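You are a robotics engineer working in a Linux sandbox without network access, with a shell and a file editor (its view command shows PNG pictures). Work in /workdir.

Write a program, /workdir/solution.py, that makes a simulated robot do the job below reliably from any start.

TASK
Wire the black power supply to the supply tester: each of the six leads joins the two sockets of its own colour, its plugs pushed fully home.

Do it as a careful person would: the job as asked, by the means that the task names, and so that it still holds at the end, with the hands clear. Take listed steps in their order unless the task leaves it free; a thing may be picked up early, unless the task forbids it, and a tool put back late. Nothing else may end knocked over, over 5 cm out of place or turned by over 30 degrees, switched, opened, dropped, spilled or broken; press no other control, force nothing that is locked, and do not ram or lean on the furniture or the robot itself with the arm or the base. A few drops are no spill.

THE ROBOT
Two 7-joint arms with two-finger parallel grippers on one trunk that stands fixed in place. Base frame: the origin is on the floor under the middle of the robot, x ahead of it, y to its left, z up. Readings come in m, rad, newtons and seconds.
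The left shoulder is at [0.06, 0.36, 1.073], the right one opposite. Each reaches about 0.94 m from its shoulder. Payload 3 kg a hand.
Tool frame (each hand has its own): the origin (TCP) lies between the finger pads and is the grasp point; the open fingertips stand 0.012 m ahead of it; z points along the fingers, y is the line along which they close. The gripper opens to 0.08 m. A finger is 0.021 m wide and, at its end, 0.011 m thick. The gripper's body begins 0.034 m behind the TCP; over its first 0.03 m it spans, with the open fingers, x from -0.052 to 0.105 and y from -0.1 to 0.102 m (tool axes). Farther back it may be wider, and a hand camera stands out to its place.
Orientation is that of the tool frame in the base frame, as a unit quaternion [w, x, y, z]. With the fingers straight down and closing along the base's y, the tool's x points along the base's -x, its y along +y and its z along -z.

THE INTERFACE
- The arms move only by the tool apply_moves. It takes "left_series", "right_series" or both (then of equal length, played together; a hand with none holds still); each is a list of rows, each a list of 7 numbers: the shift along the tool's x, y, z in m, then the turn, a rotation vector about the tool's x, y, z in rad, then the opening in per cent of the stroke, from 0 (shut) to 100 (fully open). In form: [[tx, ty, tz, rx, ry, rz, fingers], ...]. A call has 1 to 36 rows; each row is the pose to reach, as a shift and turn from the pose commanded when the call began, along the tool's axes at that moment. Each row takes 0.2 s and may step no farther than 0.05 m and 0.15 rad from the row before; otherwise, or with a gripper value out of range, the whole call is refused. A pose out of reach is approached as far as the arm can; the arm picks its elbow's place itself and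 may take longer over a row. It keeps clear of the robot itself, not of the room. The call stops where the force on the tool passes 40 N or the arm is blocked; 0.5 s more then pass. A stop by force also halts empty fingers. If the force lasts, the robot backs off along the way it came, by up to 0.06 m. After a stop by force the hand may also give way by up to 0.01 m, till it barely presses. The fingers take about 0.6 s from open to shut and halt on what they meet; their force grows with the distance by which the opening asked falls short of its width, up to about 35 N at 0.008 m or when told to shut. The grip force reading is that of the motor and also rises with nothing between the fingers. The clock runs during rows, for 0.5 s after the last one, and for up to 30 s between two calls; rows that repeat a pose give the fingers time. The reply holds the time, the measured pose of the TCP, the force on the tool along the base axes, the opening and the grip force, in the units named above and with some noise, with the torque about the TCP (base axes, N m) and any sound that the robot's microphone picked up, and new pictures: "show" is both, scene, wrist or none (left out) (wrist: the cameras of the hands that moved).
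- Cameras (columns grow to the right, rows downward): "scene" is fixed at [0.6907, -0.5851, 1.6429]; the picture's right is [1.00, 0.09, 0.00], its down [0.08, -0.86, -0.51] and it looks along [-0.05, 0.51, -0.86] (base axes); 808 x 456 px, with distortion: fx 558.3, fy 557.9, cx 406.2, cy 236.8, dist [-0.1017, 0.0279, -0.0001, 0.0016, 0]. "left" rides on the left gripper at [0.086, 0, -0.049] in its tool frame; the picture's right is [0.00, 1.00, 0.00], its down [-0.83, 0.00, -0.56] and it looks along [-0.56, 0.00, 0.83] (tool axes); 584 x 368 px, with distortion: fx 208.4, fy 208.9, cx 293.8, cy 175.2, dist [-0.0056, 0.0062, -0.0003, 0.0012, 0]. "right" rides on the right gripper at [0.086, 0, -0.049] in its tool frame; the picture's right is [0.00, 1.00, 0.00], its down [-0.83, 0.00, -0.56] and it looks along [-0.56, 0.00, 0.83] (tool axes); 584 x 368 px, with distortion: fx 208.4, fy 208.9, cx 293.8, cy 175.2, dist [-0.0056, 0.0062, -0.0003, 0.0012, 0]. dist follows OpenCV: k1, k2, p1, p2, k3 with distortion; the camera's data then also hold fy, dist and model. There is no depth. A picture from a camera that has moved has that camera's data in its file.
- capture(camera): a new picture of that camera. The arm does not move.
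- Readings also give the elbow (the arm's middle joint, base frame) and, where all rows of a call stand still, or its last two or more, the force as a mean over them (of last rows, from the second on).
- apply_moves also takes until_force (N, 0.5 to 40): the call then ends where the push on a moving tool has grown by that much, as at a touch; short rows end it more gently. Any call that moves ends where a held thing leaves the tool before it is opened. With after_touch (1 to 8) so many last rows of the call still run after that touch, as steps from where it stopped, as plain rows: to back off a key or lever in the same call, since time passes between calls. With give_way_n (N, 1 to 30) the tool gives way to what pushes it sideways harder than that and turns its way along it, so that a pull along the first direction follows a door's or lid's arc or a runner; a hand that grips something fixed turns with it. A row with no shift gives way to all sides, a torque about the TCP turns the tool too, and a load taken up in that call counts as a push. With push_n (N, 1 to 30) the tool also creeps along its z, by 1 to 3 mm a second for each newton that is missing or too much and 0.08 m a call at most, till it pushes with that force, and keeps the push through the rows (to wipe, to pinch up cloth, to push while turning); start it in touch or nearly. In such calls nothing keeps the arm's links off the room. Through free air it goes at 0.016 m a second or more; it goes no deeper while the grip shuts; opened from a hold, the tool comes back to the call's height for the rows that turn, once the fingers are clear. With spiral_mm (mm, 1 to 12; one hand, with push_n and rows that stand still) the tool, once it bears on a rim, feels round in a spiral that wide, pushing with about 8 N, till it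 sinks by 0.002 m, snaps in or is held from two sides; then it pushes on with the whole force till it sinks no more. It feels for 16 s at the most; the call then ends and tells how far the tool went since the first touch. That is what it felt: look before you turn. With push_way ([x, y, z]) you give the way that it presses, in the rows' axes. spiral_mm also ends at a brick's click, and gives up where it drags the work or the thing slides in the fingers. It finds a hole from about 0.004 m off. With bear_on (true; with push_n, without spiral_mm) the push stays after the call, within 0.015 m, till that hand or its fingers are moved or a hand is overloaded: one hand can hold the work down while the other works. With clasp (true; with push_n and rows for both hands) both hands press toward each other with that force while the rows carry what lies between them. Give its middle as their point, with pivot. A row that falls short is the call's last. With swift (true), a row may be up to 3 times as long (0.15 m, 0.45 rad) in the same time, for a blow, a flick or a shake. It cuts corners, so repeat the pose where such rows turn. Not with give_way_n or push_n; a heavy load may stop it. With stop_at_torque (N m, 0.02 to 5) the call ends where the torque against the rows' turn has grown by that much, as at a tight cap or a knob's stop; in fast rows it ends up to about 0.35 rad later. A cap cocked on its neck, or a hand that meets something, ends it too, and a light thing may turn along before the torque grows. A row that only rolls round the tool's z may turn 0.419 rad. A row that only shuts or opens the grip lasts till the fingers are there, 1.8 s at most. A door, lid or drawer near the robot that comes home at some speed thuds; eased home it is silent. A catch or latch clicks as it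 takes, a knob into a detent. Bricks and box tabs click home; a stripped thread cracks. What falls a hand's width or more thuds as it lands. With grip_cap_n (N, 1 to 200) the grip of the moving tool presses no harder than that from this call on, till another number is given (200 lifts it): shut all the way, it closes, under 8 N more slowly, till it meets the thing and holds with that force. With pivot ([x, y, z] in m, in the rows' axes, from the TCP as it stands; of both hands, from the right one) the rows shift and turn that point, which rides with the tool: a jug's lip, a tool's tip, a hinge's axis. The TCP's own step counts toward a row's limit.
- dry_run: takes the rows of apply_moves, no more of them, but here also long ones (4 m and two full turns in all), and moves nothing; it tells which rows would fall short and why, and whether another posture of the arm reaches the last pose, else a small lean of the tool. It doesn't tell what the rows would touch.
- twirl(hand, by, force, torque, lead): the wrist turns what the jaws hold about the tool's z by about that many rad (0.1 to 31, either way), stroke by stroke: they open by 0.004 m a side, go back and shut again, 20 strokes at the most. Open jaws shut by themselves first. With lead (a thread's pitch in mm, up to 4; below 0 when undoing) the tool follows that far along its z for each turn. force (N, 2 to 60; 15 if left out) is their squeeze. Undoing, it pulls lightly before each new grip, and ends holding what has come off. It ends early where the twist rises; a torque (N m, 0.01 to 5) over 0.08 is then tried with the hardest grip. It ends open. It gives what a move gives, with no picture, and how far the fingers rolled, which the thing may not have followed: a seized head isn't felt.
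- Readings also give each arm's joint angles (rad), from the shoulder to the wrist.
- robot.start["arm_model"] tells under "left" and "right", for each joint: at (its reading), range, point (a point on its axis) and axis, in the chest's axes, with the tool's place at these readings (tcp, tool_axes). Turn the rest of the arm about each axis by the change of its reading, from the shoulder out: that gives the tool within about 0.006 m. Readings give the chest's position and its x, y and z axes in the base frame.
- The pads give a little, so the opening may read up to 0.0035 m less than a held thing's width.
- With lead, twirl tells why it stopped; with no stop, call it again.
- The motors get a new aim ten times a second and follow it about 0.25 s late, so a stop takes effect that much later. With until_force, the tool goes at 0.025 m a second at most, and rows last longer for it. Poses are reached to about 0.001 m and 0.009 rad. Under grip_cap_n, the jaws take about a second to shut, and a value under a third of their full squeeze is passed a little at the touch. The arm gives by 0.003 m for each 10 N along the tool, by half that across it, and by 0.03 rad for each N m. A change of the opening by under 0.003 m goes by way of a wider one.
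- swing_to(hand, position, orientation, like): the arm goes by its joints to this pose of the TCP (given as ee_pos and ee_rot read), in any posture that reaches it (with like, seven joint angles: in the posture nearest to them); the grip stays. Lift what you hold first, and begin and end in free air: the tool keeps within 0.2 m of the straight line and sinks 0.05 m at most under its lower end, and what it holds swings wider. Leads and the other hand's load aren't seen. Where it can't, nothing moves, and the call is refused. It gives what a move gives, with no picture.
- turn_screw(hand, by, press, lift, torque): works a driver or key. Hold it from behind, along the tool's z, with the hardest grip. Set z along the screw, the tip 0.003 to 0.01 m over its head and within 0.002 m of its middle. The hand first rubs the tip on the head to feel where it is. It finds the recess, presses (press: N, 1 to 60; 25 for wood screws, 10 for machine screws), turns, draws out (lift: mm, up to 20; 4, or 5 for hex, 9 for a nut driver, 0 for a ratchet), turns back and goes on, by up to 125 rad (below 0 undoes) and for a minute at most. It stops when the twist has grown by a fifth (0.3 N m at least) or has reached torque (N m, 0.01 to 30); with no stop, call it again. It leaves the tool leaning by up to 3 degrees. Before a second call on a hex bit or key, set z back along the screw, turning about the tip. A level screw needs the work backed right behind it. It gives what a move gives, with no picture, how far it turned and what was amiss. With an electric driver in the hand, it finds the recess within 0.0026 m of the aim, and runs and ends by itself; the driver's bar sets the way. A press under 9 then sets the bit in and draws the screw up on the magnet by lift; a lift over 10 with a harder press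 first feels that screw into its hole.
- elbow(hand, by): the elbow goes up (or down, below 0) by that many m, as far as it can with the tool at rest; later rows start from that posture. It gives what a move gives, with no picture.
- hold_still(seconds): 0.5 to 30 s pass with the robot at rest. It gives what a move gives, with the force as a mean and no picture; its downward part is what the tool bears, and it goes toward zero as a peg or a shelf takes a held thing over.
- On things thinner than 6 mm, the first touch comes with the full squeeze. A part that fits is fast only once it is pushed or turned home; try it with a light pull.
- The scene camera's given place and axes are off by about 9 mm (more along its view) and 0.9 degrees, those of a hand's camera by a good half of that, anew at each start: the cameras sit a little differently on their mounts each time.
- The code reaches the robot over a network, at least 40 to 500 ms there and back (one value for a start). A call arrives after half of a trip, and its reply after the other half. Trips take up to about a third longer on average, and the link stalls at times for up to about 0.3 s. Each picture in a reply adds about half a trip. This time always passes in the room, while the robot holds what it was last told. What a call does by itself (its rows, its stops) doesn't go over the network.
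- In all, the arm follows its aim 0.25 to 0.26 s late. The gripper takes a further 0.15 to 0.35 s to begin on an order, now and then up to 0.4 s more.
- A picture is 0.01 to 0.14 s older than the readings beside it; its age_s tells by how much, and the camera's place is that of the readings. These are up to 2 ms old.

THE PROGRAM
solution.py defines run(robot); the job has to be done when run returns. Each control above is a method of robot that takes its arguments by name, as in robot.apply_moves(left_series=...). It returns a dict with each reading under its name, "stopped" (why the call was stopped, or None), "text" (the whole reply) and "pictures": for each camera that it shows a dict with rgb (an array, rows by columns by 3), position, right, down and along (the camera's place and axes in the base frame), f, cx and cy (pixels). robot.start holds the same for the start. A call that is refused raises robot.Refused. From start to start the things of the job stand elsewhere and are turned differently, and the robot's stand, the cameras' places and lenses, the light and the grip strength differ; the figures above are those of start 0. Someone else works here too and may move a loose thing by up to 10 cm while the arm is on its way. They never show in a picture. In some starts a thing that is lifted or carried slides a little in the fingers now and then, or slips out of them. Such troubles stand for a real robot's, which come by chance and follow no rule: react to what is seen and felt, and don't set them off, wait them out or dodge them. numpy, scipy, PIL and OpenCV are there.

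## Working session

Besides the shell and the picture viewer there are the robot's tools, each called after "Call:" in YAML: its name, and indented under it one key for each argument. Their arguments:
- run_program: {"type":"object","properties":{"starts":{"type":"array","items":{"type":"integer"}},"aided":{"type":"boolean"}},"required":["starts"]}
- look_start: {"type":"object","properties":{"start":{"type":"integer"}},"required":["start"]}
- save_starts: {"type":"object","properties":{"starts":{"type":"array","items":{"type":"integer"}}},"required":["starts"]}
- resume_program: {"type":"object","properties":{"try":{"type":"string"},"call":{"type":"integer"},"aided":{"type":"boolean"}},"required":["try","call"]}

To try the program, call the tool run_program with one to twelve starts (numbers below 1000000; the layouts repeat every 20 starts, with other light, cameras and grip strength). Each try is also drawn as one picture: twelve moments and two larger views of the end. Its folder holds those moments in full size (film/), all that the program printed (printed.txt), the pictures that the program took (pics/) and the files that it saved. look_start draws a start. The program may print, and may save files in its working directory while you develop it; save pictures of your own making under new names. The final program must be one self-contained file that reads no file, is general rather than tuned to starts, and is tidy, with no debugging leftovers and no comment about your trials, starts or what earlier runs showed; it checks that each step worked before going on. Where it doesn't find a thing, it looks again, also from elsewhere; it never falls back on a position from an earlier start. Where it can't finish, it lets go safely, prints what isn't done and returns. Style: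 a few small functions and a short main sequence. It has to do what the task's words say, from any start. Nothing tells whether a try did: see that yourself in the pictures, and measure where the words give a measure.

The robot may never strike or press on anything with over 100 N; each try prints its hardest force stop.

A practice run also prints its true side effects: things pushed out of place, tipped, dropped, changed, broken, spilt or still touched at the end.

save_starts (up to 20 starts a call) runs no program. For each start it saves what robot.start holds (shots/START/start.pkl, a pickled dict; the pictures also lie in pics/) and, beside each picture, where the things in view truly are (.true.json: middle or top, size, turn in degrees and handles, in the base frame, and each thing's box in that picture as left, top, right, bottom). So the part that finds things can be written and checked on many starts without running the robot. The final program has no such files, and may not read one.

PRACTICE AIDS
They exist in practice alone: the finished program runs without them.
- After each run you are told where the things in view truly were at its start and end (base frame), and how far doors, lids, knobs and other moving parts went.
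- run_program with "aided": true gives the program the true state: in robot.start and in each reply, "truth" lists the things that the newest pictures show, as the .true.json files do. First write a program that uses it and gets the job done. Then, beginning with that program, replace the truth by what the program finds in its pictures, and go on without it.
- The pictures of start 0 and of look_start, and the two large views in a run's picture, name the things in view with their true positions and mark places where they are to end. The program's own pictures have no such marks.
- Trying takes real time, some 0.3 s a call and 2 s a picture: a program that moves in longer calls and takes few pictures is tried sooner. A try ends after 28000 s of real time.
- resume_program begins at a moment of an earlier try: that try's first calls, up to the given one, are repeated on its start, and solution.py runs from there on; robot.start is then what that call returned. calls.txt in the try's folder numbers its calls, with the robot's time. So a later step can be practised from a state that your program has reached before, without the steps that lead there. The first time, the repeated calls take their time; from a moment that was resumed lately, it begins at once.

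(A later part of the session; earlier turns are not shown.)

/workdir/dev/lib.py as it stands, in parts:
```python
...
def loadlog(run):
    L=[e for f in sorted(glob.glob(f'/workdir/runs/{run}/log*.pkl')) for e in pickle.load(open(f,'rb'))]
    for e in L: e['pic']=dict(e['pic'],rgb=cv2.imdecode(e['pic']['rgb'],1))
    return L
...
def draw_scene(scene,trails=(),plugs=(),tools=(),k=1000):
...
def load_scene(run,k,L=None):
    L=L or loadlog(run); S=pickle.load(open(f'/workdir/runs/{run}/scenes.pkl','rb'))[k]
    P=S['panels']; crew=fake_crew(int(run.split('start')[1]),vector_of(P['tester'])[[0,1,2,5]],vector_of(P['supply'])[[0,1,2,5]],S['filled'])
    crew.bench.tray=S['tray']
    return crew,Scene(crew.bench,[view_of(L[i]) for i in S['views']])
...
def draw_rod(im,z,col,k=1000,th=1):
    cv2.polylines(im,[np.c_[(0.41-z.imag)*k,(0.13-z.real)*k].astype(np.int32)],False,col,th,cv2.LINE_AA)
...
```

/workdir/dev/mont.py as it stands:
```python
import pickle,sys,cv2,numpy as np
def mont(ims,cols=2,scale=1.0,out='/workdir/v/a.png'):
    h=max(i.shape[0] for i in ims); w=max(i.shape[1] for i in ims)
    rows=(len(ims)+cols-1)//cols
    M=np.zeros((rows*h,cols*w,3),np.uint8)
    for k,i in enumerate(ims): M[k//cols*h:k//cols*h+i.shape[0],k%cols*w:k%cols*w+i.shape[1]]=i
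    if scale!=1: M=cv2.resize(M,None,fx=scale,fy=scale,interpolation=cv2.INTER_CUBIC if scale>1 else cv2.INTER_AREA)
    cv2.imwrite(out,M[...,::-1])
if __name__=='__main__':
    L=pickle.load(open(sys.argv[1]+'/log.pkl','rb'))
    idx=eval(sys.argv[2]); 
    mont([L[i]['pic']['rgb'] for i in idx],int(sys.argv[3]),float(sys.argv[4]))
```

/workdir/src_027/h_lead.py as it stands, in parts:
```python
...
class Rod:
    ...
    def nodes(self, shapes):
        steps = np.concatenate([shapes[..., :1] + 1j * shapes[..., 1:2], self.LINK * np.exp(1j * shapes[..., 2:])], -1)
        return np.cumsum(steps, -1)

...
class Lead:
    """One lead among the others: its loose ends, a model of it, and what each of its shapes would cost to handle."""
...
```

View /workdir/v/a.png

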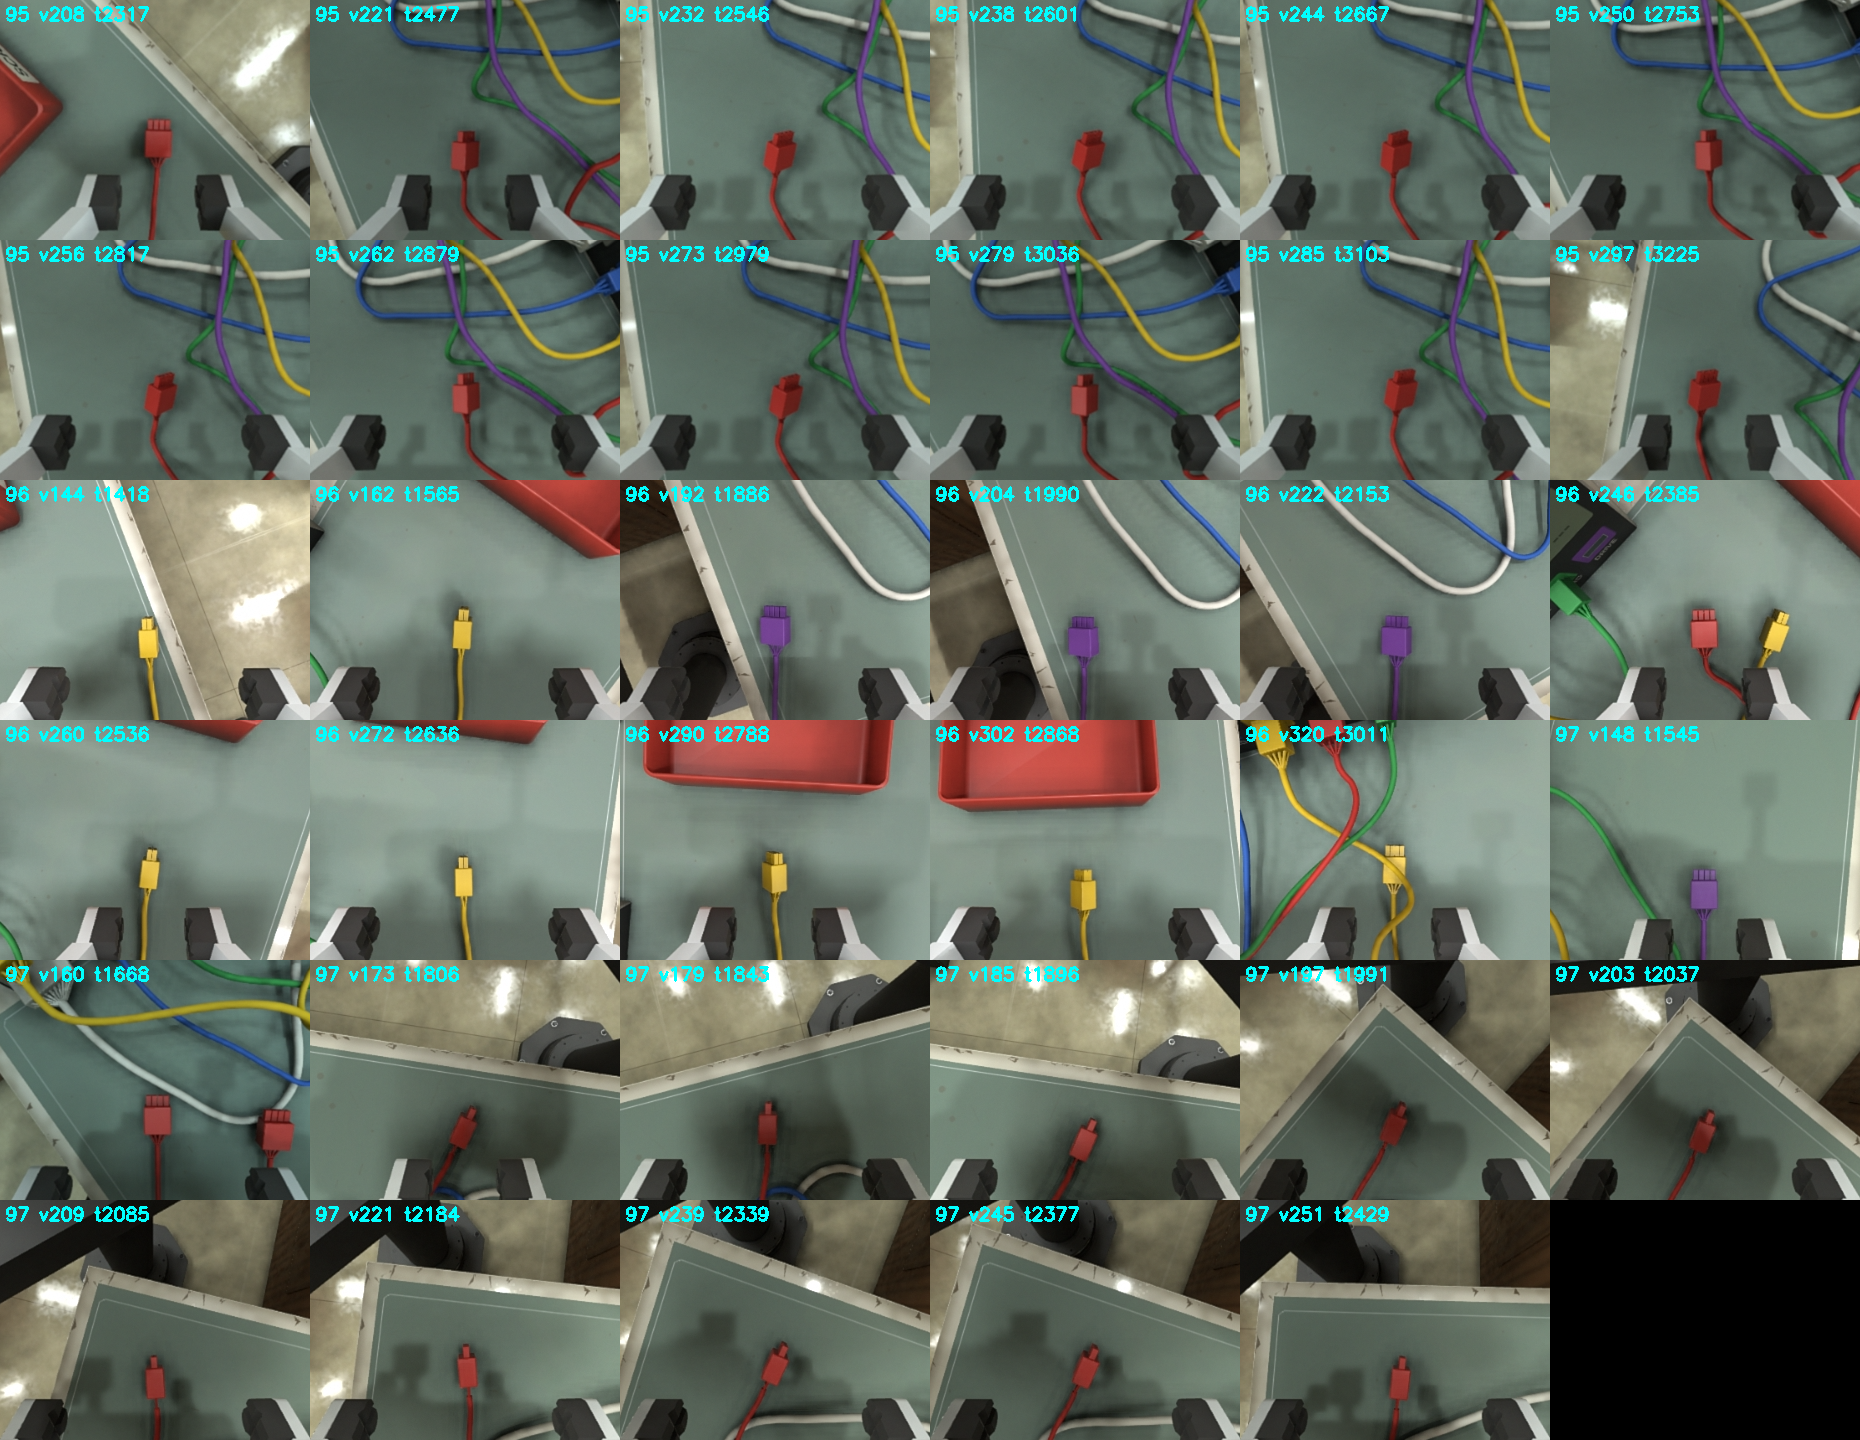

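```bash
cd /workdir; cat src/e_plug.py; sed -n 1,160p src/c_view.py
```

```text
# ---------------------------------------------------------------- plugs

def plug_parts(colour):
    """Corners of a plug's body, nose, fan of wires and first stretch of cable."""
    half, nose, cable = WIDTH[colour] / 2, NOSE_HEIGHT[colour] / 2, (-0.0025, 0.0025)
    fan = grid((-BODY,), (0.003 - half, half - 0.003), (-nose / 2, nose / 2))
    return [grid((-BODY, 0), (-half, half), (-THICK / 2, THICK / 2)),
            grid((0, NOSE), (0.002 - half, half - 0.002), (-nose, nose)),
            np.r_[fan, grid((-BODY - FAN,), cable, cable)],
            grid((-BODY - FAN, -BODY - FAN - 0.014), cable, cable)]


def silhouette(view, colour, plug, parts=slice(None)):
    return paint(np.zeros(view.labels.shape, np.uint8),
                 [view.project(carry(plug, part)) for part in plug_parts(colour)[parts]]) > 0


class Matcher:
    """Compares the bench round a spot with a plug lying there at any heading, on a 1 mm grid."""

    SIZE, SLACK = 144, 24
    HEADINGS = np.radians(np.arange(0, 360, 5))

    def __init__(self, view, colour, spot):
        self.colour, self.spot = COLOURS.index(colour), spot
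        x, y = np.meshgrid(*[(np.arange(self.SIZE) - self.SIZE // 2) / 1000] * 2)
        self.pixels = view.project(spot + np.dstack([x, y, 0 * x]))
        eye, parts, templates = view.camera[:3, 3] - spot, plug_parts(colour), []
        blank = np.zeros(x.shape, np.uint8)
        for heading in self.HEADINGS:
            placed = level((0, 0, 0), heading) @ shift(BODY / 2)
            flat = [(eye[:2] + (p[:, :2] - eye[:2]) * eye[2] / (eye[2] - p[:, 2:])) * 1000 + self.SIZE // 2
                    for p in (carry(placed, part) for part in parts)]
            inside, nose, cable = (paint(blank.copy(), shapes) for shapes in (flat, flat[1:2], flat[3:]))
            surround = grown(inside, 3) & (inside == 0) & ~grown(cable, 4)
            inside += nose + cable
            templates.append((0.6 * inside / inside.sum(), 0.4 * surround / surround.sum()))
        self.spectra = np.conj(fft.rfft2(np.float32(templates)))

    def best(self, labels):
        """The score (1 is a perfect match) and the pose of the best match."""
        patch = sample(labels, self.pixels, HIDDEN)
        own = np.float32(patch == self.colour)
        evidence = fft.rfft2(np.float32([own - (patch == BARE), (patch != HIDDEN) - 2 * own]))
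        scores = fft.irfft2((self.spectra * evidence).sum(1))
        offsets = np.arange(-self.SLACK, self.SLACK + 1)
        scores = scores[:, offsets][:, :, offsets]
        k, row, column = np.unravel_index(np.argmax(scores), scores.shape)
        middle = self.spot + np.array([offsets[column], offsets[row], 0]) / 1000
        return scores.max(), level(middle, self.HEADINGS[k]) @ shift(BODY / 2)


def find_plugs(view, colour, height, ignore, count):
    """Up to count plugs of a colour that lie on the bench, as (score, pose), outside the ignored pixels."""
    labels = np.where(ignore, HIDDEN, view.labels).astype(np.int16)
    own = np.float32(labels == COLOURS.index(colour))
    size = view.scale((*view.camera[:2, 3], height)) * min(WIDTH[colour], 0.03)
    blobs = cv2.GaussianBlur(own, (0, 0), 0.3 * size)
    blobs -= 0.7 * cv2.GaussianBlur(np.float32(view.mask(colour)), (0, 0), 1.2 * size)
    matchers, found = [], []
    while len(matchers) < count + 3 and blobs.max() > 0.22:
        at = cv2.minMaxLoc(blobs)[3]
        cv2.circle(blobs, at, int(size), 0, -1)
        matchers.append(Matcher(view, colour, view.ground([at], height + THICK / 2)[0]))
    while matchers and len(found) < count:
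        score, plug = max((matcher.best(labels) for matcher in matchers), key=lambda match: match[0])
        if score < 0.5:
            break
        found.append((score, plug))
        labels[grown(silhouette(view, colour, plug), 1)] = HIDDEN
    return found


def plug_outline(view, colour, plug, others, reach):
    """The border of a plug's body and nose, where no other part of that colour adjoins it."""
    parts, points, outward = plug_parts(colour), [], []
    for k, corners in enumerate(parts[:2]):
        rest = others | silhouette(view, colour, plug, slice(1 - k, 2 - k)) | silhouette(view, colour, plug, slice(2, 4))
        hull = corners[cv2.convexHull(view.project(carry(plug, corners)).astype(np.float32), returnPoints=False)[:, 0]]
        for a, b in zip(hull, np.roll(hull, 1, 0)):
            length = np.linalg.norm(b - a)
            edge = a + np.arange(0.0012, length - 0.001, 0.0012)[:, None] * (b - a) / length
            across = normals(view, carry(plug, edge), plug[:3, :3] @ (b - a) / length, carry(plug, corners.mean(0)))
            clear = sample(rest.astype(np.uint8), view.project(carry(plug, edge)) + 2 * across) == 0
            points.append(edge[clear])
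            outward.append(across[clear])
    return Outline(view, colour, plug, np.concatenate(points), np.concatenate(outward), reach)


def fit_plug(view, colour, plug, spread, others=False, reaches=(5, 3, 2)):
    """A plug's pose refined on its border, and the share of the border that agrees."""
    step = np.zeros(6)
    for reach in reaches:
        outline = plug_outline(view, colour, nudged(plug, step), others, reach)
        if len(outline.points) < 12:
            return plug, 0.0
        step = fit(lambda s: outline.misfit(nudged(plug, s)), np.array(spread))
    return nudged(plug, step), (np.abs(outline.misfit(nudged(plug, step))) < 1).sum() / max(outline.seen, 25)


# ---------------------------------------------------------------- pictures

def sample(image, pixels, outside=0):
    maps = np.asarray(pixels, np.float32).reshape(-1, np.shape(pixels)[-2], 2)
    mode = cv2.INTER_LINEAR if image.dtype == np.float32 else cv2.INTER_NEAREST
    values = cv2.remap(image, maps, None, mode, borderValue=outside)
    return values.reshape(np.shape(pixels)[:-1] + image.shape[2:])


def paint(image, outlines, value=1):
    """Fill the convex hull of each set of pixel positions."""
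    for points in outlines:
        hull = cv2.convexHull(np.round(np.clip(points, -3000, 3000) * 16).astype(np.int32))
        cv2.fillConvexPoly(image, hull, value, shift=4)
    return image


def grown(mask, radius):
    size = 2 * int(round(radius)) + 1
    return cv2.dilate(mask.astype(np.uint8), cv2.getStructuringElement(cv2.MORPH_ELLIPSE, (size, size))) > 0


def finger_parts(width):
    """Convex pieces of the two fingers, in the tool frame."""
    parts = []
    for side in (1, -1):
        tip = grid((-FINGER_HALF, FINGER_HALF), side * (width / 2 + np.array([0, FINGER_THICK])), (-0.011, FINGER_TIP))
        knee = grid((-FINGER_HALF, FINGER_HALF), side * (width / 2 + np.array([0.003, FINGER_THICK + KNEE])), (-0.045, -0.024))
        parts += [tip, np.r_[tip[tip[:, 2] < 0], knee]]
    return parts


class View:
    """A picture with its camera, and a label for each pixel: a lead's colour, BARE or HIDDEN."""

    def __init__(self, picture, mount=np.zeros(6), tool=None, width=0.08):
        self.picture, self.mount, self.tool, self.width = picture, mount, tool, float(width)
        axes = Rotation.from_matrix(np.column_stack([picture[k] for k in ("right", "down", "along")]))
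        self.nominal = pose(picture["position"], axes.as_rotvec())
        self.matrix = np.array([[picture["f"], 0, picture["cx"]], [0, picture["fy"], picture["cy"]], [0, 0, 1]])
        self.classify()

    @property
    def camera(self):
        return nudged(self.nominal, self.mount)

    def project(self, points, mount=None):
        camera = self.camera if mount is None else nudged(self.nominal, mount)
        local = (np.asarray(points, float) - camera[:3, 3]) @ camera[:3, :3]
        x, y = (np.clip(local[..., k] / np.maximum(local[..., 2], 1e-4), -2.5, 2.5) for k in (0, 1))
        k1, k2, p1, p2, k3 = self.picture["dist"]
        r = x * x + y * y
        scale = 1 + r * (k1 + r * (k2 + r * k3))
        bent = np.stack([x * scale + 2 * p1 * x * y + p2 * (r + 2 * x * x),
                         y * scale + 2 * p2 * x * y + p1 * (r + 2 * y * y)], -1)
        return bent * self.matrix.diagonal()[:2] + self.matrix[:2, 2]

    def ground(self, pixels, height):
        """Where the rays through the pixels meet a level plane."""
        flat = cv2.undistortPoints(np.asarray(pixels, float).reshape(-1, 1, 2), self.matrix,
                                   np.array(self.picture["dist"], float)).reshape(-1, 2)
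        camera = self.camera
        rays = np.c_[flat, np.ones(len(flat))] @ camera[:3, :3].T
        return camera[:3, 3] + rays * (height - camera[2, 3]) / np.minimum(rays[:, 2:], -1e-3)

    def rectified(self, image, corner, cell, shape):
        """An image's values on a grid of cells in the x-y plane of a pose: rows along x, columns along y."""
        plane = between(self.camera, corner)[:3, (1, 0, 3)] * (cell, cell, 1)
        maps = cv2.initUndistortRectifyMap(self.matrix, np.array(self.picture["dist"], float),
                                           np.linalg.inv(plane), np.eye(3), shape[::-1], cv2.CV_32FC1)
        return cv2.remap(image, *maps, cv2.INTER_NEAREST, borderValue=HIDDEN)

    def scale(self, point):
        """Pixels per metre at a point."""
        return self.matrix[0, 0] / max(0.02, between(self.camera, pose(point))[2, 3])

    def gripper_mask(self):
        mask = np.zeros(self.picture["rgb"].shape[:2], np.uint8)
        if self.tool is not None:
            parts = finger_parts(self.width) + finger_parts(self.width + 0.006)
            paint(mask, [self.project(carry(self.tool, part)) for part in parts])
            mask[int(self.project(carry(self.tool, (0.018, 0, -0.036)))[1]) - 3:] = 1
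        return mask > 0

    def classify(self):
        """Balance the colours on the grey-green mat, then label the pixels by hue."""
        rgb = cv2.GaussianBlur(self.picture["rgb"].astype(np.float32), (0, 0), 0.6) + 1
        hidden = self.gripper_mask()
        hue, saturation, value = cv2.split(cv2.cvtColor(rgb, cv2.COLOR_RGB2HSV))
        redness = rgb[..., 0] / rgb[..., 1]
        dull = (saturation < 0.3) & (value > 50) & ~hidden & (rgb[..., 2] < 1.08 * rgb[..., 1])
        floor = np.percentile(redness[dull], 8) if dull.any() else 1
        mat = dull & (redness < floor + 0.05)
        self.rgb = rgb / (np.median(rgb[mat], 0) / MAT_TINT if mat.any() else 128).astype(np.float32)
        hue, saturation, value = cv2.split(cv2.cvtColor(self.rgb, cv2.COLOR_RGB2HSV))
        neutral = (self.rgb[..., 0] > 0.915 * self.rgb[..., 1]) & (saturation < 0.25) & (value > 0.6)
        self.labels = np.full(hue.shape, BARE, np.int16)
        self.labels[grown(~grown(~neutral, 1), 1)] = COLOURS.index("white")
        for colour, middle in HUES.items():
            near = np.abs((hue - middle + 180) % 360 - 180) < (16 if colour in ("red", "yellow") else 26)
            self.labels[near & (saturation > 0.38) & (value > 0.25)] = COLOURS.index(colour)
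        self.labels[hidden] = HIDDEN
        self.mat = (np.abs(hue - 160) < 45) & (saturation > 0.1) & (saturation < 0.3) & (value > 0.5) & ~hidden

    def over_mat(self, margin):
        """The pixels within the mat's outline, widened by about margin (m)."""
        solid = np.argwhere(~grown(~self.mat, 4))[:, ::-1]
        outline = paint(np.zeros(self.mat.shape, np.uint8), [solid] if len(solid) else [])
        return grown(outline, 2 + 800 * margin)

    def mask(self, colour):
        return self.labels == COLOURS.index(colour)

    def edges(self, colour, points, outward, reach):
        """Where a colour ends along each outward direction (px from the point), and if it does."""
        steps = np.arange(-reach - 2, reach + 2.25, 0.5)
        pixels = points[:, None] + steps[:, None] * outward[:, None]
        labels = sample(self.labels, pixels, HIDDEN)
        inside = (labels == COLOURS.index(colour)).astype(float)
        count = len(steps) - 8
        drop = sum(inside[:, k:k + count] - inside[:, 8 - k:8 - k + count] for k in range(4)) / 4
        best = np.argmax(drop - 0.25 * np.abs(steps[4:-4]) / reach, 1)
        window = best[:, None] + np.arange(9)
        rgb = np.take_along_axis(sample(self.rgb, pixels), window[..., None], 1)
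        contrast = rgb[:, :2].mean(1) - rgb[:, -2:].mean(1)
        fall = np.maximum(-np.diff(np.einsum("nkc,nc->nk", rgb, contrast), axis=1), 1e-9) ** 2
        offset = (fall * (steps[window[:, 1:]] - 0.25)).sum(1) / fall.sum(1)
        seen = (np.take_along_axis(labels, window, 1) != HIDDEN).all(1)
        return offset, seen & (drop[np.arange(len(best)), best] > 0.7), seen


class Outline:
    """Model points on a colour's border, matched to the edges that a picture shows there."""

    def __init__(self, view, colour, placed, points, outward, reach):
        self.view, pixels = view, view.project(carry(placed, points))
        offset, found, seen = view.edges(colour, pixels, outward, reach)
        self.points, self.outward, self.seen = points[found], outward[found], seen.sum()
        self.targets = (pixels + offset[:, None] * outward)[found]

    def misfit(self, placed, mount=None):
        return ((self.targets - self.view.project(carry(placed, self.points), mount)) * self.outward).sum(1)


def fit(residuals, spread, firm=lambda step: ()):
    """Parameters, expected within spread of zero, that minimise the residuals (px) robustly, the firm ones plainly."""
    def cost(x):
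        r = residuals(x * spread)
        return np.r_[np.sign(r) * np.sqrt(np.log1p((r / 0.5) ** 2)), x, firm(x * spread)]
    return least_squares(cost, np.zeros(len(spread)), method="lm", diff_step=1e-4, max_nfev=30 * len(spread)).x * spread


def normals(view, points, along, middle):
    """Unit directions in the picture across edges through the points, away from middle."""
    pixels = view.project(points)
    tangent = view.project(points + 0.001 * along) - pixels
    across = tangent[:, ::-1] * (1, -1) / (np.linalg.norm(tangent, axis=1, keepdims=True) + 1e-9)
    return across * np.sign(((pixels - view.project(middle)) * across).sum(1, keepdims=True))
```

```bash
cd /workdir/dev; cat > sv.py <<'E'
# sv.py RUN:colour:t,t ... top views of scenes at times
from lib import *
import lib
lib.note=lambda *a: None
ims=[]
for a in sys.argv[1:]:
    run,col,ts=a.split(':'); L=loadlog(run); SS=pickle.load(open(f'/workdir/runs/{run}/scenes.pkl','rb'))
    T=np.array([L[s['views'][-1]]['time'] for s in SS])
    for t in ts.split(','):
        k=int(np.flatnonzero(T<=float(t))[-1]); crew,sc=load_scene(run,k,L); lead=Lead(sc,col); im=draw_scene(sc); sh=lead.rod.shape
        draw_rod(im,lead.rod.nodes(sh),(0,255,255))
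        m=SS[k].get('move',{})
        if 'shape' in m: draw_rod(im,lead.rod.nodes(m['shape']),(255,150,150))
        cv2.putText(im,'%s s%d t%d %s turn %.1f %s'%(run[9:],k,T[k],m.get('kind'),sh[-1]-sh[2],[e.plug is not None for e in lead.ends]),(5,20),0,0.7,(0,255,255),2); ims.append(im[:, :760])
mont(ims,4,0.6)
E
python sv.py 027_start95:red:2316,2420,2477,3224 027_start96:yellow:1417,2536,2788,3010 027_start96:purple:1829,2153 027_start97:red:1667,1760,1806,1990,2338,2800
```

```text
(no output)
```

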